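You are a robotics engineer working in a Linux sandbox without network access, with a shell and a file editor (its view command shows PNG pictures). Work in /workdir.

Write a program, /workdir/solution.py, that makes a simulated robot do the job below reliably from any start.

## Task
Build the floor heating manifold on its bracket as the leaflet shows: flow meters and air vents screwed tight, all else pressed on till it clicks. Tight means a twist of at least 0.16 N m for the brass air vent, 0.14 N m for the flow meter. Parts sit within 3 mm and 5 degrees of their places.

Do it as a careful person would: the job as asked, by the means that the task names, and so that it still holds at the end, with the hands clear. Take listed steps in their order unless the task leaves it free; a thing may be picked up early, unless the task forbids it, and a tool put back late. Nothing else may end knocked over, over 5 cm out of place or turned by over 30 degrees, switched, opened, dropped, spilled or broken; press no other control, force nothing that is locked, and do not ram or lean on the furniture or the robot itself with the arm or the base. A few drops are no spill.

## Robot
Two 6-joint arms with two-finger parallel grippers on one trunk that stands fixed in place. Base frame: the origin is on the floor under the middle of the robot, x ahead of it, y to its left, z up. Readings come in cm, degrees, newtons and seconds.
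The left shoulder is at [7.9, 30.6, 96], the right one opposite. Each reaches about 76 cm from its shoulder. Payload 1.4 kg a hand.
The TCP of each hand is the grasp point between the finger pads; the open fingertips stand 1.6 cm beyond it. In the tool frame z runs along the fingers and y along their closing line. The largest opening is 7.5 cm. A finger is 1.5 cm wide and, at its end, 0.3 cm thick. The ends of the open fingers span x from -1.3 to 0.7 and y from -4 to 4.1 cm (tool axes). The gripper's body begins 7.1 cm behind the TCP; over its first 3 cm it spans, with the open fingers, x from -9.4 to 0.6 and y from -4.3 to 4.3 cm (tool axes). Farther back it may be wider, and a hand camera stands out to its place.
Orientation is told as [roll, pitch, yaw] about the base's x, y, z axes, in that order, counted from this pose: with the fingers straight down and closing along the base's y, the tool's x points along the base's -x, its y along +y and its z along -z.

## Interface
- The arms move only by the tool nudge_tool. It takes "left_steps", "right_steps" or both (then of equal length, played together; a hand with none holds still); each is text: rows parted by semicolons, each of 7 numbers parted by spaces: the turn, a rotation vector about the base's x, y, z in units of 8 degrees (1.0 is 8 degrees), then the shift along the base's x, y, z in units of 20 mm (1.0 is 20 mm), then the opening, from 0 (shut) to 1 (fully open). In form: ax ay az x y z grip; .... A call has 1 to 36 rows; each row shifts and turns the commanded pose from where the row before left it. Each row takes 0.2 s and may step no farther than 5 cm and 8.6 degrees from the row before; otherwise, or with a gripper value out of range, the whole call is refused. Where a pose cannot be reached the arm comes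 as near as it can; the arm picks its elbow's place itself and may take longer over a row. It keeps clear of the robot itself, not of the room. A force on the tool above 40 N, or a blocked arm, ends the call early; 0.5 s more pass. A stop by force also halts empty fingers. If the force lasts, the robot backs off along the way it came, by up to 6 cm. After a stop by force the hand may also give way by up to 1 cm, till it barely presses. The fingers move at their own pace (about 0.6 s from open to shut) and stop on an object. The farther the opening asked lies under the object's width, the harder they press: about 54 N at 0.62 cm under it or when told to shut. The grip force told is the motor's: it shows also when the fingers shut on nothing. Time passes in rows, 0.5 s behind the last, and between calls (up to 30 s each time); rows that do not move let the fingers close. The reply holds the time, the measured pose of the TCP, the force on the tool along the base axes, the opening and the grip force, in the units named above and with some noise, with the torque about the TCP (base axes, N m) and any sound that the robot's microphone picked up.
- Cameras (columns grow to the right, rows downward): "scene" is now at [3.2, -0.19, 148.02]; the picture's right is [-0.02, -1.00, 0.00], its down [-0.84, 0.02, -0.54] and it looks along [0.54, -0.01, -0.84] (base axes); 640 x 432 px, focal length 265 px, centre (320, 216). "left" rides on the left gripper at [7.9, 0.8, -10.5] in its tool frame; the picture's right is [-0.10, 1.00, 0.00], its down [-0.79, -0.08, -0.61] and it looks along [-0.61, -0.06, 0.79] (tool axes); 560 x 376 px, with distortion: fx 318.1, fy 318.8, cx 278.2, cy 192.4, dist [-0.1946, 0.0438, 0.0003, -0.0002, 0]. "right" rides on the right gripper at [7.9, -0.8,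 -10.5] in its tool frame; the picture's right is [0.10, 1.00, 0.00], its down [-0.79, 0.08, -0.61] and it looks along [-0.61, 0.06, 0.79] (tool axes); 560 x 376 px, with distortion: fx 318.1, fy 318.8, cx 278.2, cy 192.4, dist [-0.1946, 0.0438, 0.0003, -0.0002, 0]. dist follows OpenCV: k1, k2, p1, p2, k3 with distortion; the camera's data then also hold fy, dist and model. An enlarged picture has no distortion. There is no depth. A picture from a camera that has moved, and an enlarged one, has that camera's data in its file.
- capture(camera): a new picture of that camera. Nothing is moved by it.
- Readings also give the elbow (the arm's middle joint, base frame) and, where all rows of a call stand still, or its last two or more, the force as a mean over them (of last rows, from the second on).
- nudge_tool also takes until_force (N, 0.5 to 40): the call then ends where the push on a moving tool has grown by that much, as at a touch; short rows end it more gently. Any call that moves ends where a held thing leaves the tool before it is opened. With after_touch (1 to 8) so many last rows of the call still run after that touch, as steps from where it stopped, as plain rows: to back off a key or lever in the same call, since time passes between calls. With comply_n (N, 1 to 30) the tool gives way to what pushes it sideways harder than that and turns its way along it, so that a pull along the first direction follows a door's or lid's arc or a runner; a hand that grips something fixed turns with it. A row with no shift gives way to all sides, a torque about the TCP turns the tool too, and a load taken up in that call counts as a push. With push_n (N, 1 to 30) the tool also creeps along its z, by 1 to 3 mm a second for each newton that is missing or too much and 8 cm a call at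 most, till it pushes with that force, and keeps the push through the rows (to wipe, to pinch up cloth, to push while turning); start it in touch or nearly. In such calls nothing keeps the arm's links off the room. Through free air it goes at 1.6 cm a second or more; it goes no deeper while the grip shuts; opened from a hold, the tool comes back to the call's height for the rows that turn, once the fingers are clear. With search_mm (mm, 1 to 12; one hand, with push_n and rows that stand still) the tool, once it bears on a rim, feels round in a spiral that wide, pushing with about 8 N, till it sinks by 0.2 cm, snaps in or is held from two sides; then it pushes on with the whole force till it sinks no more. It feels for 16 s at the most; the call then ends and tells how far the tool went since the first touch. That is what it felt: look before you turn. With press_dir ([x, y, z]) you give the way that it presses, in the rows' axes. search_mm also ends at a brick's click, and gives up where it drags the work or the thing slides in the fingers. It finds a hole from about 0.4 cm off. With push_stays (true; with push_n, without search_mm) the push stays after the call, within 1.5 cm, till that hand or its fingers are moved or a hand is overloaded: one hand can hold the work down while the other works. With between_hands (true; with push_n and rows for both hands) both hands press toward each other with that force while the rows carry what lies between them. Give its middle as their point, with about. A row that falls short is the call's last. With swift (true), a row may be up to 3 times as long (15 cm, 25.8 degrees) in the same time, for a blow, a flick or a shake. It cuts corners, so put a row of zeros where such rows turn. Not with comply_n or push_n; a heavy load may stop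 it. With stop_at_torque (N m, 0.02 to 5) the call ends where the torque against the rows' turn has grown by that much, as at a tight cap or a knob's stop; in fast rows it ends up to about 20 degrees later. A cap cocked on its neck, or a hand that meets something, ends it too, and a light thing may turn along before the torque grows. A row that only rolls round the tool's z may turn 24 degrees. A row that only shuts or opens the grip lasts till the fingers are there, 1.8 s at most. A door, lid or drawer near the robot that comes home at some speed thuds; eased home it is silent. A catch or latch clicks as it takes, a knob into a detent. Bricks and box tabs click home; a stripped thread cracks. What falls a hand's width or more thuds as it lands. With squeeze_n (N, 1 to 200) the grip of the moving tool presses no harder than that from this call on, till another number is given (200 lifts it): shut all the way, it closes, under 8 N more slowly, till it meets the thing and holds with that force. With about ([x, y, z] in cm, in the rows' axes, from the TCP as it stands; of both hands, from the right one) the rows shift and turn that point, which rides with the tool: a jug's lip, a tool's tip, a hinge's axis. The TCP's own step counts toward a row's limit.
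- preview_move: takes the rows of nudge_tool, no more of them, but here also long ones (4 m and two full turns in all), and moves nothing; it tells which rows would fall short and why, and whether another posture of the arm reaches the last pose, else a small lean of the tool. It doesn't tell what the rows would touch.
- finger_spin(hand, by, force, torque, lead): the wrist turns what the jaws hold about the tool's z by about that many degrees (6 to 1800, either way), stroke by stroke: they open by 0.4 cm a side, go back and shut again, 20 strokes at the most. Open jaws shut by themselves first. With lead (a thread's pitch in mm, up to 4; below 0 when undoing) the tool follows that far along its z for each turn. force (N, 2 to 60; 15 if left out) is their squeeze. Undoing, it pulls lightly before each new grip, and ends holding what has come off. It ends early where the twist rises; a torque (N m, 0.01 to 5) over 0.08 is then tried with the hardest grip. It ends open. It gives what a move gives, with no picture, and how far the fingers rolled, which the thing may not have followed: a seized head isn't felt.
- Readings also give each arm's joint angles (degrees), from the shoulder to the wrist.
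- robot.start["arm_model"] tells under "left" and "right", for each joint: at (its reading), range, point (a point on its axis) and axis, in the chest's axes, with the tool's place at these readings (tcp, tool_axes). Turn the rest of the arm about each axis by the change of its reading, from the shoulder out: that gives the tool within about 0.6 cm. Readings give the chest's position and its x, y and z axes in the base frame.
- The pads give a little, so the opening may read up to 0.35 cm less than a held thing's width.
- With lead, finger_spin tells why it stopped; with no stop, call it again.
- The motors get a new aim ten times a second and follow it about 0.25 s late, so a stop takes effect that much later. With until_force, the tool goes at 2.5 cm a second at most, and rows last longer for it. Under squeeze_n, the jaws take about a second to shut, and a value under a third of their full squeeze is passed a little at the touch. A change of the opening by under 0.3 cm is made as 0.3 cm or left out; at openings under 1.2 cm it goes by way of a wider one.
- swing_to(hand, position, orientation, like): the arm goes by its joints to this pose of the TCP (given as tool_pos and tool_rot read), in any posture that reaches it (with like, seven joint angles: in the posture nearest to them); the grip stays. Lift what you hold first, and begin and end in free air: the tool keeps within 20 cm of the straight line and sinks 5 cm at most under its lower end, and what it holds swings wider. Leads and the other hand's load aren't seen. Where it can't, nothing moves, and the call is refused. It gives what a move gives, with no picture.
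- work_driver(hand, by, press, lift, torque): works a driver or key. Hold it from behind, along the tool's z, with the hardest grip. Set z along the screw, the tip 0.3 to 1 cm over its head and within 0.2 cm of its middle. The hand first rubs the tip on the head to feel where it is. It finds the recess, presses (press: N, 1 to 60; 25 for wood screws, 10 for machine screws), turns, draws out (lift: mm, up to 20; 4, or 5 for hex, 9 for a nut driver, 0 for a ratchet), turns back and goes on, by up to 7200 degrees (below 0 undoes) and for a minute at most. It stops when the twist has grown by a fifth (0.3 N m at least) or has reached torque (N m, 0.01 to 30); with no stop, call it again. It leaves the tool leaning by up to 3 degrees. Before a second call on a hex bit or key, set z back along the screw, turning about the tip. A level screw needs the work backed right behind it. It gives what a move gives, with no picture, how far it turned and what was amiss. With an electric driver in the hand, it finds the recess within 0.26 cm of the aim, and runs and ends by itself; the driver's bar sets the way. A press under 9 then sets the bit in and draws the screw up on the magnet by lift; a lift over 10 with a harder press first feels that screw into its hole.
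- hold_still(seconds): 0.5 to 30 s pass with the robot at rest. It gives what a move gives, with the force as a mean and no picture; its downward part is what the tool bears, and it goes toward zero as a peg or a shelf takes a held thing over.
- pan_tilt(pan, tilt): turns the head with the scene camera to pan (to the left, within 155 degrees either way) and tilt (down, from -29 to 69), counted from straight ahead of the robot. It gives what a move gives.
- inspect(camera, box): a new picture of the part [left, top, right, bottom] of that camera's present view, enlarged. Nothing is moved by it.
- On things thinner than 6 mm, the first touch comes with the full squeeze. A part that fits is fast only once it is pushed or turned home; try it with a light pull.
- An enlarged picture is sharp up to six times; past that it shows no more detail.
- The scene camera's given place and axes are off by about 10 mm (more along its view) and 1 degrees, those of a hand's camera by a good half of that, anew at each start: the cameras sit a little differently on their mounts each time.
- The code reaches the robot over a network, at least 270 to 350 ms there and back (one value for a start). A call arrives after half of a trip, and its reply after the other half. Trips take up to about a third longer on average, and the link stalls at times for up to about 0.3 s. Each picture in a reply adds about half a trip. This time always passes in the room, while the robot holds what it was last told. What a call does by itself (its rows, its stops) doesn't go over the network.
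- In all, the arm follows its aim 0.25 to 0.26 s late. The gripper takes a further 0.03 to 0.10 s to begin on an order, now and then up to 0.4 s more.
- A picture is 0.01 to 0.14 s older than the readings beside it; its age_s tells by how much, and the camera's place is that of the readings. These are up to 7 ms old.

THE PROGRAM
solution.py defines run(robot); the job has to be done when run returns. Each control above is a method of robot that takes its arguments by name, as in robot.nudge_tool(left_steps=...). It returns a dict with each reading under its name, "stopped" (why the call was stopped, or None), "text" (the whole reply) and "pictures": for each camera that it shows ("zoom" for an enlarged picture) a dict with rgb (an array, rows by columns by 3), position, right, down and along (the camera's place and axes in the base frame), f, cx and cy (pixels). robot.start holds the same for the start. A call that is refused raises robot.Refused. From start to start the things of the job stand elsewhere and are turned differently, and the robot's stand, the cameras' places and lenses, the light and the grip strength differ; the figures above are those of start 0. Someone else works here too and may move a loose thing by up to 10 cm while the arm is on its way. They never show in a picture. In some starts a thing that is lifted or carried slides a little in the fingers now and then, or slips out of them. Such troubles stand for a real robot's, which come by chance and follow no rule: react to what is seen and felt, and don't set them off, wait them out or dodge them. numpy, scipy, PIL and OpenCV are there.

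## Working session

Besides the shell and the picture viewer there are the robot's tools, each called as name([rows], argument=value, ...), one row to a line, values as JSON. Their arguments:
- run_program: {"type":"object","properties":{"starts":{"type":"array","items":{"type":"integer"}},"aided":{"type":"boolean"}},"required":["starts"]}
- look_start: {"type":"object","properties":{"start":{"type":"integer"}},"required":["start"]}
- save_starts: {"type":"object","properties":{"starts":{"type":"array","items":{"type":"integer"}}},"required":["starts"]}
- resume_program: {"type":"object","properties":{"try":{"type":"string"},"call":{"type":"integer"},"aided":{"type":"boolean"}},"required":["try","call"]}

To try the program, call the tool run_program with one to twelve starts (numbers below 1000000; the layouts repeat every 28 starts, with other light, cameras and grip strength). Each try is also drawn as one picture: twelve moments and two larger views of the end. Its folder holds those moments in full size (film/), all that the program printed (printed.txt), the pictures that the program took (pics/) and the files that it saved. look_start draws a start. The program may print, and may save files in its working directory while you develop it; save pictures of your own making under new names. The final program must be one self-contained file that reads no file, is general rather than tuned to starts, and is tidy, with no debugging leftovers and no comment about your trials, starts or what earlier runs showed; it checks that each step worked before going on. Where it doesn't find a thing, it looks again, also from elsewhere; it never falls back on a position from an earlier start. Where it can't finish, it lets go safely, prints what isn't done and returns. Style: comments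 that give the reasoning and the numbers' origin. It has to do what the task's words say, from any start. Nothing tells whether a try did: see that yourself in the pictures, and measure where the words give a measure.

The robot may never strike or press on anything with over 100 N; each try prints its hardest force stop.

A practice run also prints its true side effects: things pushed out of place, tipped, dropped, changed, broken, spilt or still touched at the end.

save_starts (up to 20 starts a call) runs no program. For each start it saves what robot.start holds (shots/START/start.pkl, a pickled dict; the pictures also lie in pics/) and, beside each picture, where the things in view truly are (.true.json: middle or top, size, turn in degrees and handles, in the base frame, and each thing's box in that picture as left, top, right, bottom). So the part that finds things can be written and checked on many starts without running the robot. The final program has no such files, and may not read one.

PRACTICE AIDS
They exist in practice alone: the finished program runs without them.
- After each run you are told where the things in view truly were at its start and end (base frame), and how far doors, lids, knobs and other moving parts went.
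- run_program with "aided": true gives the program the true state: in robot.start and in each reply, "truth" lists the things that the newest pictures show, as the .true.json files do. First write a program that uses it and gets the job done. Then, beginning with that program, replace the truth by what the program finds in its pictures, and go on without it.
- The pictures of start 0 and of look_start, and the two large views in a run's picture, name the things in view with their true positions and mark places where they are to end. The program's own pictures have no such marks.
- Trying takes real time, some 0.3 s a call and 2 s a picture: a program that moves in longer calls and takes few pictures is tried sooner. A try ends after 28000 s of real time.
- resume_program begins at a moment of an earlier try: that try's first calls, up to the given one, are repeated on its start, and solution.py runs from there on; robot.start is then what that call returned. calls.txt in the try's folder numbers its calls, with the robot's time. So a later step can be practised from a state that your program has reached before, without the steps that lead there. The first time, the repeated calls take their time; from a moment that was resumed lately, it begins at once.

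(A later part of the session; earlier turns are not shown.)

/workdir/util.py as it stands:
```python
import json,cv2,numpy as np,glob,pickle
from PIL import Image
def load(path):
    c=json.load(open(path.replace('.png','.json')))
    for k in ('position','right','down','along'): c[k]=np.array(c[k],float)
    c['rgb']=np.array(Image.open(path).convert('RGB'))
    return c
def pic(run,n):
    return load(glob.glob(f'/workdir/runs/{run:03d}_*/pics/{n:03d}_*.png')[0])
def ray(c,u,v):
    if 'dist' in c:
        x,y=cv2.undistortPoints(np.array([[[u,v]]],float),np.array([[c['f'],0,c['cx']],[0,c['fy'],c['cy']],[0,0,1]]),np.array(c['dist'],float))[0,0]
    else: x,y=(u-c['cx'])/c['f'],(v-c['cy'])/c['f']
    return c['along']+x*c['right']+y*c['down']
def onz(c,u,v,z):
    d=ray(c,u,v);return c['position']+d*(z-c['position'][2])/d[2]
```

```bash
cd /workdir && cat src/60_fitter.py
```

```text
# ---------------------------------------------------------------- taking a part and bringing it to its place

# Heights of a part's foot over its seat: from clear up it is free of everything, at rim it stands if it misses its
# hole, below throat it is surely in, and at loose it lies before it is pressed or screwed home. Then its weight in N.
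Fitting = namedtuple('Fitting', 'clear rim throat loose weight', defaults=[0.0])
FITTINGS = {
    'blue bar': Fitting(2.2, 2.2, 1.55, 0.2, 5.5),
    'red bar': Fitting(2.2, 2.2, 1.55, 0.2, 5.5),
    'flow meter': Fitting(0.8, 0.8, 0.63, 0.53),
    'air vent': Fitting(0.8, 0.8, 0.63, 0.53),
    'collar': Fitting(5.2, 3.8, 3.25, 0.0),
    'valve head': Fitting(1.15, 1.15, 0.75, 0.3),
    'blue thermometer': Fitting(2.0, 2.0, 1.55, 0.4),
    'red thermometer': Fitting(2.0, 2.0, 1.55, 0.4),
}
THREADED = {'flow meter': GRIPS['flow meter'][:1], 'air vent': GRIPS['air vent']}   # with the grips to turn them by
THREAD = 1080                                   # degrees from loose to home
TIGHT = 0.22                                    # N m: a good third more than is asked for the vents
WRIST_TORQUE = 4.0                              # N m; much more, and the wrist lags so far that it counts as blocked

Plan = namedtuple('Plan', 'merit arm thing grip tilt take_azimuth set_azimuth end_azimuth')
Stroke = namedtuple('Stroke', 'merit arm grip tilt first last')


def sweep_from(comfort, start):
    """The azimuth up to which the hand can turn clockwise from AZIMUTHS[start], by 120 degrees at most."""
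    end = start
    while end > max(0, start - 16) and comfort[end - 1] > 0.2:
        end -= 1
    return AZIMUTHS[end]


class Fitter(Cell):
    """The skills that the job is made of."""

    def plans(self, arm, grip, things, seat):
        """The ways for this arm to bring one of these like things to the seat with this grip."""
        name = things[0].name
        sets = comforts(arm, seat, grip, FITTINGS[name].clear + 1.0, self.obstacles(*things) + [Thing(name, seat)]
                        + [thing for thing in things if not thing.stands_in(seat)])
        for thing in sorted(things, key=lambda thing: norm(thing.pose[:3, 3] - arm.chain.points[0])) if sets.any() else ():
            takes, puts = comforts(arm, thing.pose, grip, 2.5, self.obstacles(), TILTS[sets.any(1)]), sets
            one_heading = thing.shape.large() or thing.stands_in(seat)
            if one_heading:
                takes = puts = np.minimum(takes, sets)
            # Among equals, take the middle of what is possible; to start a thread, leave room to turn.
            takes, puts = (c + 0.2 * cv2.GaussianBlur(c, (0, 0), 1.5) * (c > 0) for c in (takes, puts))
            plans = []
            for tilt, take, put, comfort in zip(TILTS, takes, puts, sets):
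                ends = np.array([sweep_from(comfort, k) for k in range(len(AZIMUTHS))])
                put = put * (0.4 + 0.6 * np.minimum((AZIMUTHS - ends) / 75, 1) if name in THREADED else 1)
                if take.any() and put.any():
                    plans.append(Plan(min(take.max(), put.max()) - 0.004 * abs(tilt - 40), arm, thing, grip, tilt,
                                      AZIMUTHS[(put if one_heading else take).argmax()], AZIMUTHS[put.argmax()],
                                      ends[put.argmax()]))
            yield from sorted(plans, key=lambda plan: -plan.merit)[:1]

    def plan(self, things, seat):
        """The first way that is comfortable, or else the best one; None if there is none."""
        best = None
        for arm in sorted(self.arms.values(), key=lambda arm: norm(things[0].pose[:3, 3] - arm.chain.points[0])):
            for plan in (plan for grip in GRIPS[things[0].name] for plan in self.plans(arm, grip, things, seat)):
                if plan.merit > 0.8:
                    return plan
                if not best or plan.merit > best.merit:
                    best = plan
        return best

    def settle(self, arm, goal, point, within=0.15):
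        """Goes straight to the goal; each move scatters by a millimetre, so it tries till this point is near enough."""
        for _ in range(4):
            arm.move(arm.straight(goal, 0.8))
            miss = carry(arm.here(), point) - carry(goal, point)
            if max(norm(miss[:2]), abs(miss[2])) < within:
                break

    def grasp(self, arm, thing, grip):
        arm.hand(0, grip.squeeze)
        self.note('  width', arm.width())
        if not -0.5 < arm.width() - grip.width < 0.25:
            raise Trouble('the fingers shut to %.1f cm on the %s' % (arm.width(), thing.name))

    def take(self, plan):
        arm, thing, grip = plan.arm, plan.thing, plan.grip

        def at():
            return grip_pose(thing.pose, grip, plan.take_azimuth, plan.tilt)

        self.make_way_for(arm)
        arm.opening, arm.squeeze = grip.width + SPARE, 200
        self.travel(arm, self.standoff(arm, at(), thing))
        view, q = arm.look()
        if not (self.locate_thing(arm, view, q, thing, 0.4) or self.locate_thing(arm, view, q, thing, 1.2)):
            raise Trouble('the %s is not where it was' % thing.name)
        arm.move(arm.straight(lifted(at(), 1.0), 1.5), rest=3)
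        if not self.locate_thing(arm, *arm.look(), thing, 0.2):
            raise Trouble('the %s is not where it was' % thing.name)
        for _ in range(3):
            self.settle(arm, at(), TOE)
            view, q = arm.look(thing)
            if not self.locate_thing(arm, view, q, thing, 0.2):
                raise Trouble('the %s is not where it was' % thing.name)
            miss = carry(arm.pose_at(q), TOE) - carry(at(), TOE)
            if norm(miss[:2]) < 0.25 and abs(miss[2]) < 0.17:
                break
        hold = inv(arm.pose_at(q)) @ thing.pose
        self.grasp(arm, thing, grip)
        hold[1, 3] -= carry(hold, [0, 0, grip.toe])[1]          # the fingers have centred it
        arm.held, arm.hold = thing, hold

    def lift(self, arm):
        arm.load = FITTINGS[arm.held.name].weight
        arm.move(arm.toward(lifted(arm.here(), 2.5), 1.0), rest=0)

    def align(self, arm, seat, height):
        """Brings the held part over its seat, and looks till both the part and the hand are where they should be."""
        for _ in range(4):
            self.settle(arm, lifted(seat, height) @ inv(arm.hold), arm.hold[:3, 3])
            view, q = arm.look()
            self.check_hold(arm, view, q)
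            self.locate_hand(arm, view, q)
            off = gap(arm.here() @ arm.hold, lifted(seat, height))
            self.note('  off', off)
            if norm(off[:2]) < 0.15 and abs(off[2]) < 0.3 and norm(off[3:5]) < 1.2:
                break

    def lower(self, arm, seat, height):
        arm.follow(arm.straight(lifted(seat, height) @ inv(arm.hold), 0.4))

    def gauge(self, arm, seat):
        """How far the held part is off its seat, while it touches there."""
        view, q = arm.look()
        self.check_hold(arm, view, q)
        seen = self.see_hand(arm, view, q, give=0.2)
        off = gap((seen[0] if seen else arm.here()) @ arm.hold, seat)
        self.note('  gauge', off, 'by joints', gap(arm.here() @ arm.hold, seat)[:3], arm.force())
        return off

    def felt(self, arm, seat):
        """The seat moved sideways to where the joints feel the part in its hole: aimed there, nothing jams."""
        return pose(np.r_[gap(arm.here() @ arm.hold, seat)[:2], 0]) @ seat

    def sink(self, arm, seat, aim):
        """Lowers the held part into its hole, aiming so far beside it. If it bears on the rim, it is led round a
        spiral. Gives the seat as felt, or None if it did not go in."""
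        fitting = FITTINGS[arm.held.name]
        aimed = pose(aim) @ lifted(seat, fitting.throat - 0.1)
        self.lower(arm, aimed, 0)
        for radii in ([], 0.1 + 0.017 * np.arange(30)):
            spots = [rot([0, 0, 36 * k]) @ [radius, 0, 0] for k, radius in enumerate(radii)] + [np.zeros(3)]
            arm.follow([arm.within_reach(pose(spot) @ aimed @ inv(arm.hold)) for spot in spots], push=(0, 0, -2))
            off = self.gauge(arm, seat)
            if off[2] < fitting.throat and norm(off[:2]) < 0.45:
                for height in (fitting.loose + 0.6, fitting.loose - 0.1)[fitting.throat < fitting.loose + 0.8:]:
                    self.lower(arm, self.felt(arm, seat), height)
                return self.felt(arm, seat)

    def enter(self, arm, seat):
        """Brings the held part into its hole from above. The camera is least sure of its distance, so after a miss
        the part is lifted and aimed a little nearer or farther."""
        for shift in (0, -0.15, 0.15, -0.3, 0.3, 0):
            aim = shift * unit(arm.pose_at(arm.goal)[:3, 2] * [1, 1, 0])
            self.align(arm, pose(aim) @ seat, FITTINGS[arm.held.name].rim + 0.45)
            felt = self.sink(arm, seat, aim)
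            if felt is not None:
                return felt
        raise Trouble('the %s does not go in' % arm.held.name)

    def holds(self, arm, seat, height):
        """Whether the part stays down when the hand rises by 7 mm, which pulls with about 5 N."""
        self.lower(arm, seat, height + 0.7)
        stays = self.gauge(arm, seat)[2] < height + 0.25
        if stays:
            self.lower(arm, seat, height)
        return stays

    def start_thread(self, arm, seat, felt, angle):
        """Turns the part that lies in its hole while pushing lightly, till its thread has caught."""
        loose = FITTINGS[arm.held.name].loose
        for _ in range(3):
            turned = [felt @ flat([0, 0, loose - 0.1], a) for a in np.arange(0, angle - 1, -7.5)]
            arm.follow([arm.within_reach(T @ inv(arm.hold)) for T in turned], push=(0, 0, -4))
            if self.holds(arm, felt @ flat([0, 0, 0], angle), loose):
                arm.held.started = True
                return
            arm.move([arm.within_reach(lifted(T, 0.9) @ inv(arm.hold)) for T in turned[::-1]])
            felt = self.enter(arm, seat)
        raise Trouble('the thread of the %s does not catch' % arm.held.name)

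    def push_for(self, arm, down):
        """A push with this downward part, leant along the fingers as far as the weak wrist needs."""
        lever = arm.chain.forward(arm.goal)[:3, 2] * 0.21       # from the wrist's pitch joint to the fingertips, m
        ahead = max(0.0, (down * norm(lever[:2]) - WRIST_TORQUE) / -lever[2])
        return np.r_[ahead * unit(lever[:2]), -down]

    def press(self, arm, seat):
        """Pushes the held part harder and harder till it clicks, but stays under the robot's force stop of 40 N.
        It is wriggled meanwhile, so that neither it nor the joints stick."""
        arm.load, home = 0.0, lifted(seat, FITTINGS[arm.held.name].loose - 0.1)
        twist = 0 if arm.held.shape.large() else 3.5
        wriggle = [arm.within_reach(nudged(home, np.r_[0, 0, 0, turn]) @ inv(arm.hold)) for turn in
                   ((1, 0, twist), (0, 1, 0), (-1, 0, -twist), (0, -1, 0), (0, 0, 0))]
        for force in range(0, 50, 5):
            arm.follow(wriggle if force > 5 else wriggle[-1:], push=self.push_for(arm, force), rest=1)
            self.note('  push', force, gap(arm.here() @ arm.hold, seat)[:3], arm.force(), arm.heard)
            if arm.clicked() or norm(arm.force()) > 32:
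                break
        arm.follow(wriggle[-1:])
        if not (arm.clicked() or self.holds(arm, seat, 0.0)):
            self.lower(arm, home, 0)
            raise Trouble('the %s does not click' % arm.held.name)

    def release(self, arm, opening):
        thing, arm.held, arm.load = arm.held, None, 0.0
        arm.hand(opening)
        arm.move(arm.toward(lifted(arm.pose_at(arm.goal), 0.8), 1.0), rest=0)
        arm.move(arm.toward(self.standoff(arm, arm.pose_at(arm.goal), thing)), rest=3)

    def inspect(self, arm, thing):
        """From the standoff, how far a thing at the bracket is off its noted pose."""
        view, q = arm.look()
        self.locate_hand(arm, view, q)
        T = arm.pose_at(q)
        seen, fit = refit(view, T @ arm.mount, thing.shape, thing.pose, [0.1, 0.1, 0.3, 0.5, 0.5, 0], self.covers(arm, T, thing))
        self.note('  inspect', thing.name, fit.support, fit.count, fit.x)
        if fit.support < 0.4:
            raise Trouble('the %s is not in its place' % thing.name)
        return gap(seen, thing.pose)

    # ---- threads: the wrist cannot roll about an upright axis this far out, so the whole hand swings round the part

    def arc(self, arm, foot, grip, tilt, first, last):
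        return [arm.within_reach(grip_pose(foot, grip, azimuth, tilt))
                for azimuth in np.linspace(first, last, int(abs(last - first) / 8) + 2)[1:]]

    def best_stroke(self, thing, foot, handy):
        """The grip that allows the widest swing; the arm that is already there counts a little more."""
        strokes = []
        for arm, grip in product(self.arms.values(), THREADED[thing.name]):
            for tilt, comfort in zip(TILTS, comforts(arm, foot, grip, 0.8, self.obstacles(), looking=False)):
                for k in np.flatnonzero(comfort > 0.2):
                    last = sweep_from(comfort, k)
                    least = comfort[(AZIMUTHS >= last) & (AZIMUTHS <= AZIMUTHS[k])].min()
                    merit = (AZIMUTHS[k] - last) * (1 + least) * (1.2 if arm is handy else 1) - 0.3 * abs(tilt - 45)
                    strokes.append(Stroke(merit, arm, grip, tilt, AZIMUTHS[k], last))
        stroke = max(strokes, key=lambda stroke: stroke.merit, default=None)
        if not stroke or stroke.first - stroke.last < 20:
            raise Trouble('no hand can turn the %s' % thing.name)
        return stroke

    def turn(self, thing, foot, stroke, last, **options):
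        """Grips a part, swings round it to the azimuth last and lets go. Gives the azimuth reached, and whether
        the twist stopped the swing."""
        _, arm, grip, tilt, first, _ = stroke
        self.settle(arm, grip_pose(foot, grip, first, tilt), TOE, 0.25)
        self.grasp(arm, thing, grip)
        stopped = False
        try:
            arm.follow(self.arc(arm, foot, grip, tilt, first, last), **options)
        except Trouble as trouble:
            if 'torque' not in str(trouble):
                raise
            stopped = True
        reached = np.degrees(np.arctan2(*(inv(foot) @ arm.here())[1::-1, 2]))
        self.note('  turned', first - reached, stopped, arm.twist(foot[:3, 3]), arm.width())
        arm.hand(grip.width + SPARE)
        return reached, stopped

    def screw(self, thing, seat, handy):
        """Turns a started thread home, till two strokes running are stopped by the twist. Gives the arm that did it."""
        foot = lifted(seat, FITTINGS[thing.name].loose / 2)
        _, arm, grip, tilt, first, last = stroke = self.best_stroke(thing, foot, handy)
        self.note('  stroke', arm.side, grip, tilt, first, last)
        self.make_way_for(arm)
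        arm.opening = grip.width + SPARE
        middle = (first + last) / 2
        self.travel(arm, self.standoff(arm, grip_pose(foot, grip, middle, tilt), thing))
        self.locate_hand(arm, *arm.look())
        arm.move(arm.straight(grip_pose(lifted(foot, 0.8), grip, middle, tilt), 1.5))
        self.locate_hand(arm, *arm.look())
        arm.move(self.arc(arm, lifted(foot, 0.8), grip, tilt, middle, first))
        self.locate_hand(arm, *arm.look())
        turned, stops = 0, 0
        while stops < 2:
            if turned > 1.5 * THREAD:
                raise Trouble('the %s does not get tight' % thing.name)
            reached, stopped = self.turn(thing, foot, stroke, last, stop_at_torque=TIGHT)
            turned, stops = turned + max(first - reached, 20), stops + 1 if stopped else 0
            arm.move(self.arc(arm, foot, grip, tilt, reached, first), rest=0)
        # A stop lets the hand recoil, which may ease the thread. So the last stroke is a plain one: its squeeze
        # lets the pads slip at about 0.35 N m, twice what is asked and still gentle.
        reached, _ = self.turn(thing, foot, stroke, max(last, first - 35))
        arm.move(self.arc(arm, foot, grip, tilt, reached, middle), rest=0)
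        self.release(arm, grip.width + SPARE)
        return arm
```

```bash
cd /workdir && cat src/70_job.py devx.py exp.py mk.sh
```

```text
# ---------------------------------------------------------------- the job

def steps(bracket):
    """The leaflet's steps in their order, as (part, its place in words, its seat)."""
    blue, red = (bracket @ pose(RAILS[colour]) for colour in ('blue', 'red'))
    ports = list(zip(('left', 'middle', 'right'), PORTS))
    bars = (('red', red), ('blue', blue))
    return ([('blue bar', 'front rail', blue), ('red bar', 'rear rail', red)]
            + [('flow meter', word + ' socket', red @ pose([0, y, BODY + 0.1])) for word, y in ports]
            + [('air vent', word + ' bar', bar @ pose([0, VENT_PORT, BODY + 0.1])) for word, bar in bars]
            + [('collar', word + ' meter', red @ pose([0, y, BODY + 1.3])) for word, y in ports]
            + [('valve head', word + ' boss', blue @ pose([0, y, BODY + 0.45])) for word, y in ports]
            + [(word + ' thermometer', word + ' bar', bar @ pose([0, POCKET, BODY + 0.1])) for word, bar in bars])


class Job(Fitter):
    """Builds the manifold step by step; a step that goes wrong is tried again from a fresh look at the table."""

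    def prepare(self):
        for arm in self.arms.values():
            self.calibrate_mount(arm)
            self.park(arm)
        self.find_bracket()
        self.survey()
        self.find_stands()
        self.steps = steps(self.bracket.pose)
        for side in ('right', 'left'):
            self.make_way_for(self.arms[side])
            self.calibrate(self.arms[side])

    def bring(self, plan, seat):
        """Takes a part and sets it loosely into this place. Gives the seat, turned the way the part is held: as
        seen and as felt."""
        self.note('plan', plan.merit, plan.arm.side, plan.thing.name, plan.thing.pose[:2, 3], *plan[3:])
        arm, fitting = plan.arm, FITTINGS[plan.thing.name]
        self.take(plan)
        seat = seat @ flat([0, 0, 0], plan.set_azimuth - plan.take_azimuth)
        arm.heard, felt = '', None
        if plan.thing.stands_in(seat):
            felt = self.sink(arm, seat, np.zeros(3))
        else:
            self.lift(arm)
            self.travel(arm, lifted(seat, fitting.clear + 1.2) @ inv(arm.hold))
            if fitting.clear > fitting.rim + 0.2:
                self.align(arm, seat, fitting.clear + 0.5)
        return seat, self.enter(arm, seat) if felt is None else felt

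    def stopovers(self, name, seat):
        """Free holes in which such a part can stand while it changes hands."""
        kin = [other for other in FITTINGS if FITTINGS[other] == FITTINGS[name] and not SHAPES[name].large()]
        return [place for part, _, place in self.steps if part in kin and place is not seat
                and all(norm(thing.pose[:3, 3] - place[:3, 3]) > 1 for thing in self.things)]

    def relay(self, name, seat, least):
        """Where one arm cannot well reach both a part and its seat, the part is first put within the other's reach."""
        legs = []
        for place in self.stopovers(name, seat):
            first = self.plan(self.named(name), place)
            second = first and self.plan([Thing(name, lifted(place, FITTINGS[name].loose))], seat)
            if second and min(first.merit, second.merit) > least:
                legs.append((min(first.merit, second.merit), first, place))
        if legs:
            _, first, place = max(legs, key=lambda leg: leg[0])
            self.bring(first, place)
            first.thing.pose, first.thing.level = lifted(place, FITTINGS[name].loose), False
            self.release(first.arm, first.grip.width + SPARE)

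    def choose(self, name, seat):
        """The way to bring a part to this seat; one that stands there already comes first."""
        things = [thing for thing in self.named(name) if thing.stands_in(seat)] or self.named(name)
        if not things:
            raise Trouble('no %s is in sight' % name)
        plan = self.plan(things, seat)
        if (not plan or plan.merit < 0.15) and not things[0].stands_in(seat):
            self.relay(name, seat, plan.merit + 0.1 if plan else -1)
            plan = self.plan(things, seat)
        if not plan:
            raise Trouble('no hand can bring the %s to its place' % name)
        return plan

    def mount(self, name, seat):
        arm, thing = None, next((thing for thing in self.named(name) if thing.started and thing.stands_in(seat)), None)
        if not thing:
            plan = self.choose(name, seat)
            arm, thing = plan.arm, plan.thing
            turned, felt = self.bring(plan, seat)
            if name in THREADED:
                self.start_thread(arm, turned, felt, plan.end_azimuth - plan.set_azimuth)
            else:
                self.press(arm, felt)
            thing.pose, thing.level, thing.fixed = lifted(seat, 0.5 * thing.started), False, not thing.started
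            self.release(arm, plan.grip.width + SPARE)
        if name in THREADED:
            arm = self.screw(thing, seat, arm)
            thing.pose = seat
            off = self.inspect(arm, thing)
            if norm(off[:3]) > 0.35:
                raise Trouble('the %s sits %.1f cm off its place' % (name, norm(off[:3])))
            thing.fixed = True
        else:
            thing.fixed = False
            try:
                self.inspect(arm, thing)
            finally:
                thing.fixed = True

    def recover(self, name, seat):
        for arm in self.arms.values():
            if arm.opening < 1 or self.clearance(arm, arm.here()) < 1:
                self.release(arm, min(arm.width() + SPARE, OPENING) if arm.opening < 1 else arm.opening)
            self.park(arm)
        self.things = [thing for thing in self.things if thing.fixed or thing.started]
        for place in [seat] + self.stopovers(name, seat):
            if not any(thing.stands_in(place) and thing.name == name for thing in self.things):
                thing = self.occupant(name, place, {0.0, FITTINGS[name].loose, FITTINGS[name].rim})
                self.things += [thing] if thing else []
        self.survey()

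    def build(self):
        for name, where, seat in self.steps:
            self.do_step(name, where, seat)

    def do_step(self, name, where, seat):
        for _ in range(4):
            if any(thing.stands_in(seat) for thing in self.named(name, fixed=True)):
                return True
            try:
                self.mount(name, seat)
                return True
            except Trouble as trouble:
                print('%s, %s: %s' % (name, where, trouble))
                self.recover(name, seat)
        return False
import pickle,time,os,sys,json
np.set_printoptions(precision=2,suppress=True,linewidth=200)
NAMES={'red flow bar':'red bar','blue return bar':'blue bar','flow meter':'flow meter','red locking collar':'collar','brass air vent':'air vent','white valve head':'valve head','red thermometer':'red thermometer','blue thermometer':'blue thermometer'}
def said(t): return [l for l in t.split('\n') if l and not l.startswith(('left','right','chest','head','time','stops so'))]
class Proxy:
    def __init__(s,robot,n=0): s.rb=robot;s.n=n;s.start=robot.start;s.Refused=robot.Refused;s.truth=[];s.t=0
    def __getattr__(s,k):
        if k.startswith('__') or k=='rb': raise AttributeError(k)
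        def f(**kw):
            s.n+=1;r=getattr(s.rb,k)(**kw)
            if 'truth' in r and k in('capture','inspect'): s.truth=r['truth']
            s.t=r.get('time',s.t)
            if k=='nudge_tool' and said(r['text']): print('   [%d] SAID'%s.n,said(r['text']))
            return r
        return f
    def __getstate__(s): return dict(n=s.n,t=s.t,truth=[])
LOG=open('log.txt','a',buffering=1) if os.path.basename(os.getcwd())!='workdir' or __name__!='lib' else None
_print=print
def print(*w,**k): _print(*w,**k,file=LOG)
def say(*w): print(*w);_print(*w)
def _note(self,*w): print('[%d %.0f]'%(self.robot.n,self.robot.t),*[round(float(x),2) if isinstance(x,(float,np.floating)) else x for x in w])
Cell.note=_note
def _ns():
    import types;m=types.ModuleType('devns');m.__dict__.update(globals());sys.modules['devns']=m
    for v in list(globals().values()):
        if isinstance(v,type) and v.__module__ in('<run_path>','devns','__main__'): v.__module__='devns'
def save(c,tag):
    _ns();pickle.dump(c,open('ck_%s.pkl'%tag,'wb'));print('CHECKPOINT',tag,c.robot.n)
def restore(robot,path):
    _ns();c=pickle.load(open('/workdir/runs/'+path,'rb'));c.robot.__dict__.update(rb=robot,start=robot.start,Refused=robot.Refused);return c
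def show(a,tag):
    r=a.reply;k=a.side;T=a.here()
    print('[%d %.0f]'%(a.robot.n,r['time']),tag,'err',gap(T,a.pose_at(a.goal)),'p',T[:3,3],'F',a.force(),r[k+'_torque'],r[k+'_gripper_width'],r[k+'_finger_force'])
def truth(c,name,near=None):
    ts=[t for t in c.robot.truth if NAMES.get(t['name'])==name]
    if near is not None: ts=sorted(ts,key=lambda t:norm(np.array(t['centre'])-near))[:1]
    print('   TRUTH',name,*['%s yaw %s tilt %s z %s;'%(t['centre'],t['yaw'],t['tilt'],t['foot_top_z']) for t in ts])
def hzoom(c,arm,P,k=3):
    v=arm.robot.start['pictures'][arm.side] if 0 else None
    p=carry(inv(arm.here()@arm.mount),P);u,w=278+300*p[0]/p[2],192+300*p[1]/p[2];a,b=280/k,188/k
    u=np.clip(u,a,560-a);w=np.clip(w,b,376-b)
    return c.robot.inspect(camera=arm.side,box=[int(u-a),int(w-b),int(u+a),int(w+b)])
def up(T,h): return nudged(T,[0,0,h,0,0,0])
def err(a,goal,tag=''):
    T=a.here();print('[%d %.0f]'%(a.robot.n,a.reply['time']),tag,'off',gap(T,goal),'F',a.force(),a.reply[a.side+'_torque'],a.width(),'bias',a.bias)

LOOKS=[]
_see=Cell.see_hand
def _see_hand(self,arm,view,q,give=0.0):
    r=_see(self,arm,view,q,give)
    LOOKS.append(dict(call=self.robot.n,side=arm.side,q=q,way=arm.way.copy(),aim=arm.aim.copy(),trail=list(getattr(arm,'trail',[]))[-6:],load=arm.load,give=give,seen=r,T=arm.pose_at(q),mount=arm.mount,width=arm.width(),
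        held=arm.held and (arm.held.name,arm.hold.copy()),force=arm.force(),things=[(t.name,t.pose.copy(),t.fixed) for t in self.things if t is not arm.held],truth=self.robot.truth))
    return r
Cell.see_hand=_see_hand
_send=Arm.send
def _send2(self,aims,rest=0,**o):
    try: _send(self,aims,rest,**o)
    finally: self.trail=(getattr(self,'trail',[])+[self.joints()])[-8:]
Arm.send=_send2
def dump(): pickle.dump(LOOKS,open('looks.pkl','wb'))
def tr(c,name,near):
    ts=sorted([t for t in c.robot.truth if NAMES.get(t['name'])==name],key=lambda t:norm(np.array(t['centre'])-near))[:1]
    return ' '.join('%s t%s z%s'%(t['centre'][:2],t['tilt'],t['foot_top_z'][0]) for t in ts)
class Seq:
    def __init__(s,v): s.v=list(v)
    def __truediv__(s,o): return s.v.pop(0)/o
def emulate_drop(c,arm,goal,rng,tumble=None):
    """lets go early in the travel, the hand tipped a little so that the part tumbles"""
    path=c.route(arm,goal);k=min(int(rng.integers(3,9)),len(path)-2);path=path[:k+2]
    tumble=rng.choice([0,15,30,45]) if tumble is None else tumble
    if arm.held.shape.large(): tumble=min(tumble,15)
    ax=unit(np.r_[rng.normal(size=2),0])
    for sgn in (1,-1,0):
        try:
            p2=[arm.within_reach(nudged(lifted(arm.pose_at(q),1.0*abs(sgn)*min(i/k,1)),np.r_[0,0,0,sgn*tumble*ax*min(i/k,1)])) for i,q in enumerate(path)]
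            if sgn==0 or all(c.clearance(arm,arm.pose_at(q))>0.3 for q in p2[1:]): break
        except Trouble: pass
    w=min(arm.width()+2,7.5);name=arm.held.name
    aims=[q+arm.bias for q in p2]
    n=0;T=arm.chain.forward(arm.aim);ops=[]
    for i,a in enumerate(aims):
        st=gap(arm.chain.forward(a),T);T=arm.chain.forward(a);ops+=[0 if i<k-1 else w]*(int(max(norm(st[:3])/4.9,norm(st[3:])/8.5))+1)
    print('EMULATED DROP',name,'from',(arm.pose_at(p2[k])@arm.hold)[:3,3],'tumble',sgn*tumble)
    arm.opening=Seq(ops+[w]*9);arm.goal=p2[-1]
    try: arm.send(aims,rest=3)
    except Trouble as t: print('   (',t,')')
    arm.load=0.0;arm.opening=w
    arm.hand(0,arm.squeeze)
    raise Trouble('%s arm stopped: the held thing left the tool (emulated)'%arm.side)
def run(robot):
    try: go(robot)
    finally: dump()
def go(robot):
    rb=Proxy(robot);c=Job(rb);c.prepare();save(c,'prep')
    rng=np.random.default_rng(int(abs(c.things[-1].pose[0,3])*1000))
    out=[]
    def shots(tag):
        for a in c.arms.values(): c.park(a)
        for y in (24,-5,-34):
            c.head_view([52,y,TABLE],58);out.append(dict(tag=tag,call=rb.n,truth=rb.truth,head=c.head,cast=c.cast))
        pickle.dump(out,open('drops.pkl','wb'))
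    shots('start')
    for i in (int(rng.integers(2)),2,3,5,7,8,10,11,13+int(rng.integers(2))):
        name,where,seat=c.steps[i]
        seat=lifted(seat,3)
        try:
            things=c.named(name);plan=things and c.plan(things,seat)
            if not plan: print('no plan',name);continue
            c.take(plan);c.lift(plan.arm);arm=plan.arm
            try: emulate_drop(c,arm,lifted(seat@flat([0,0,0],plan.set_azimuth-plan.take_azimuth),FITTINGS[name].clear)@inv(arm.hold),rng)
            except Trouble as t: print(t)
            arm.held=None;arm.hand(4);arm.move(arm.toward(lifted(arm.pose_at(arm.goal),5)),rest=0)
            c.things.remove(plan.thing)
        except Trouble as t:
            print('TROUBLE',t)
            for a in c.arms.values():
                a.held=None;a.load=0;a.hand(6);a.move(a.toward(lifted(a.pose_at(a.goal),5)),rest=0)
        shots(name);save(c,str(i))
#!/bin/bash
cd /workdir; cat src/[0-8]*.py devx.py exp.py > solution.py; python -m py_compile solution.py
```

```bash
cd /workdir && cat ed.py lib.py sm.sh sec.sh && ls runs | tail -30 && cat t10.py
```

```text
def sub(path, old, new):
    path='/workdir/src/'+path;s=open(path).read(); assert s.count(old)==1,(path,old,s.count(old)); open(path,'w').write(s.replace(old,new))
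def between(path, a, b, new):
    path='/workdir/src/'+path;s=open(path).read(); i=s.index(a); j=s.index(b,i+1) if b else len(s); open(path,'w').write(s[:i]+new+s[j:])
import glob,pickle,time,json,sys
for f in sorted(glob.glob('/workdir/src/[0-8]*.py')): exec(compile(open(f).read(),f,'exec'))
from util import pic,load
cv2.setNumThreads(1)
from PIL import Image
np.set_printoptions(precision=2,suppress=True,linewidth=200)
_c=open('/workdir/cal.py').read();exec(_c[_c.index('def overlay'):])
def pics(folder,kind=''): return sorted(glob.glob(f'/workdir/runs/{folder}/pics/*{kind}.png'))
def start(st): return pickle.load(open(f'/workdir/shots/{st}/start.pkl','rb'))
from pk import picmap
def ck(run,tag):
    import types
    m=types.ModuleType('devns');m.__dict__.update(globals())
    class Proxy: pass
    m.Proxy=Proxy;sys.modules['devns']=m
    return pickle.load(open(f'/workdir/runs/{run}/ck_{tag}.pkl','rb'))
def shot(run,call): return View(load(picmap(run)[call]))
def draw(view,items,scale=2,flip=True):
    """items: (shape, in_camera, covers, colour)"""
    return overlay(view,[(Trace(view,s,T,cv).pixels(T),col) for s,T,cv,col in items],scale,flip=flip)
#!/bin/bash
# sm.sh run  -> troubles and failed steps of all starts of a run
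for d in /workdir/runs/$1_start*; do echo "## $(basename $d)"; grep -vE '^\[[0-9]+ [0-9]+\]|^CHECK|^DONE|PRESS|TRUTH|^=== |^  *\[[0-9]+\] SAID \[.heard' $d/log.txt | sed -E 's/; the commanded pose is now the measured one//' | cut -c1-${2:-170}; done
#!/bin/bash
# sec.sh run_folder step [n]  -> printed lines of one step
awk -v k="$2" '/^=== STEP/{p=($3==k)} p' /workdir/runs/$1/log.txt | grep -v " found " | sed -E 's/Grip\(toe=([0-9.]+).*squeeze=[0-9]+\)/G\1/; s/  +/ /g; s/\[ /[/g' | cut -c1-${4:-140} | head -${3:-80}
018_start0
019_start0
020_start0
021_start0
022_start0
023_start0
024_start0
024_start2
024_start3
025_start0
025_start2
025_start7
026_start1
026_start2
026_start4
026_start5
026_start6
026_start8
027_start2
027_start4
027_start5
027_start6
028_start0
028_start10
028_start12
028_start14
028_start17
028_start3
028_start7
028_start9
from lib import *
import os
os.environ['OMP_NUM_THREADS']='1'
N={'flow meter':'flow meter','brass air vent':'air vent','red thermometer':'red thermometer','blue thermometer':'blue thermometer','white valve head':'valve head','red locking collar':'collar'}
def world(st):
    class RB: start=start(st)
    c=Job(RB);S=RB.start
    tr=json.load(open(f'shots/{st}/pics/000_scene.true.json'))['things']
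    f=f'tmp/br{st}.pkl'
    if not os.path.exists(f):
        v=View(S['pictures']['scene'])
        r=scan(v,v.read,colour_maps(v,v.rgb.reshape(-1,3).mean(0)),SHAPES['bracket'],[flat([0,0,74],y) for y in range(-20,21,4)],2)
        pickle.dump(r,open(f,'wb'))
    m,T=pickle.load(open(f,'rb'))[0]
    c.bracket=Thing('bracket',flat([*T[:2,3],74],yaw_of(T)),True)
    c.things=[c.bracket]+[Thing(N[t['name']],flat(t['centre'][:2]+[74+STOCK[N[t['name']]]])) for t in tr if t['name'] in N]
    c.things+=[Thing(t['name'].split()[0]+' bar',flat(t['centre'][:2]+[76.6],t['yaw']+90)@pose([0,-.75,0])) for t in tr if t['name'].endswith(' bar')]
    c.find_stands();c.steps=steps(c.bracket.pose);return c,m
def job(st):
    c,m=world(st);out=['%d br %.2f %s %.0f:'%(st,m,c.bracket.pose[:2,3].round(),yaw_of(c.bracket.pose))];t0=time.time()
    for name,where,seat in c.steps:
        p=c.plan(c.named(name),seat) if c.named(name) else None
        s=name[0]+name.split()[-1][0]
        if not c.named(name): s+='?'
        elif p: s+='%s%.0f/%d'%(p.arm.side[0].upper(),p.merit*100,p.tilt);c.things.remove(p.thing)
        else: s+='---';c.things.remove(c.named(name)[0])
        th=Thing(name,seat,True)
        if name in THREADED:
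            k=c.best_stroke(th,lifted(seat,.26),p.arm if p else None);s+='(%d|%s%d/%d)'%(p.set_azimuth-p.end_azimuth if p else 0,k.arm.side[0].upper(),k.first-k.last,k.tilt)
        c.things.append(th);out.append(s)
    return ' '.join(out)+' %.0fs'%(time.time()-t0)
if __name__=='__main__':
    from multiprocessing import Pool
    with Pool(2) as p:
        for r in p.imap(job,map(int,sys.argv[1:])): print(r,flush=True)
```

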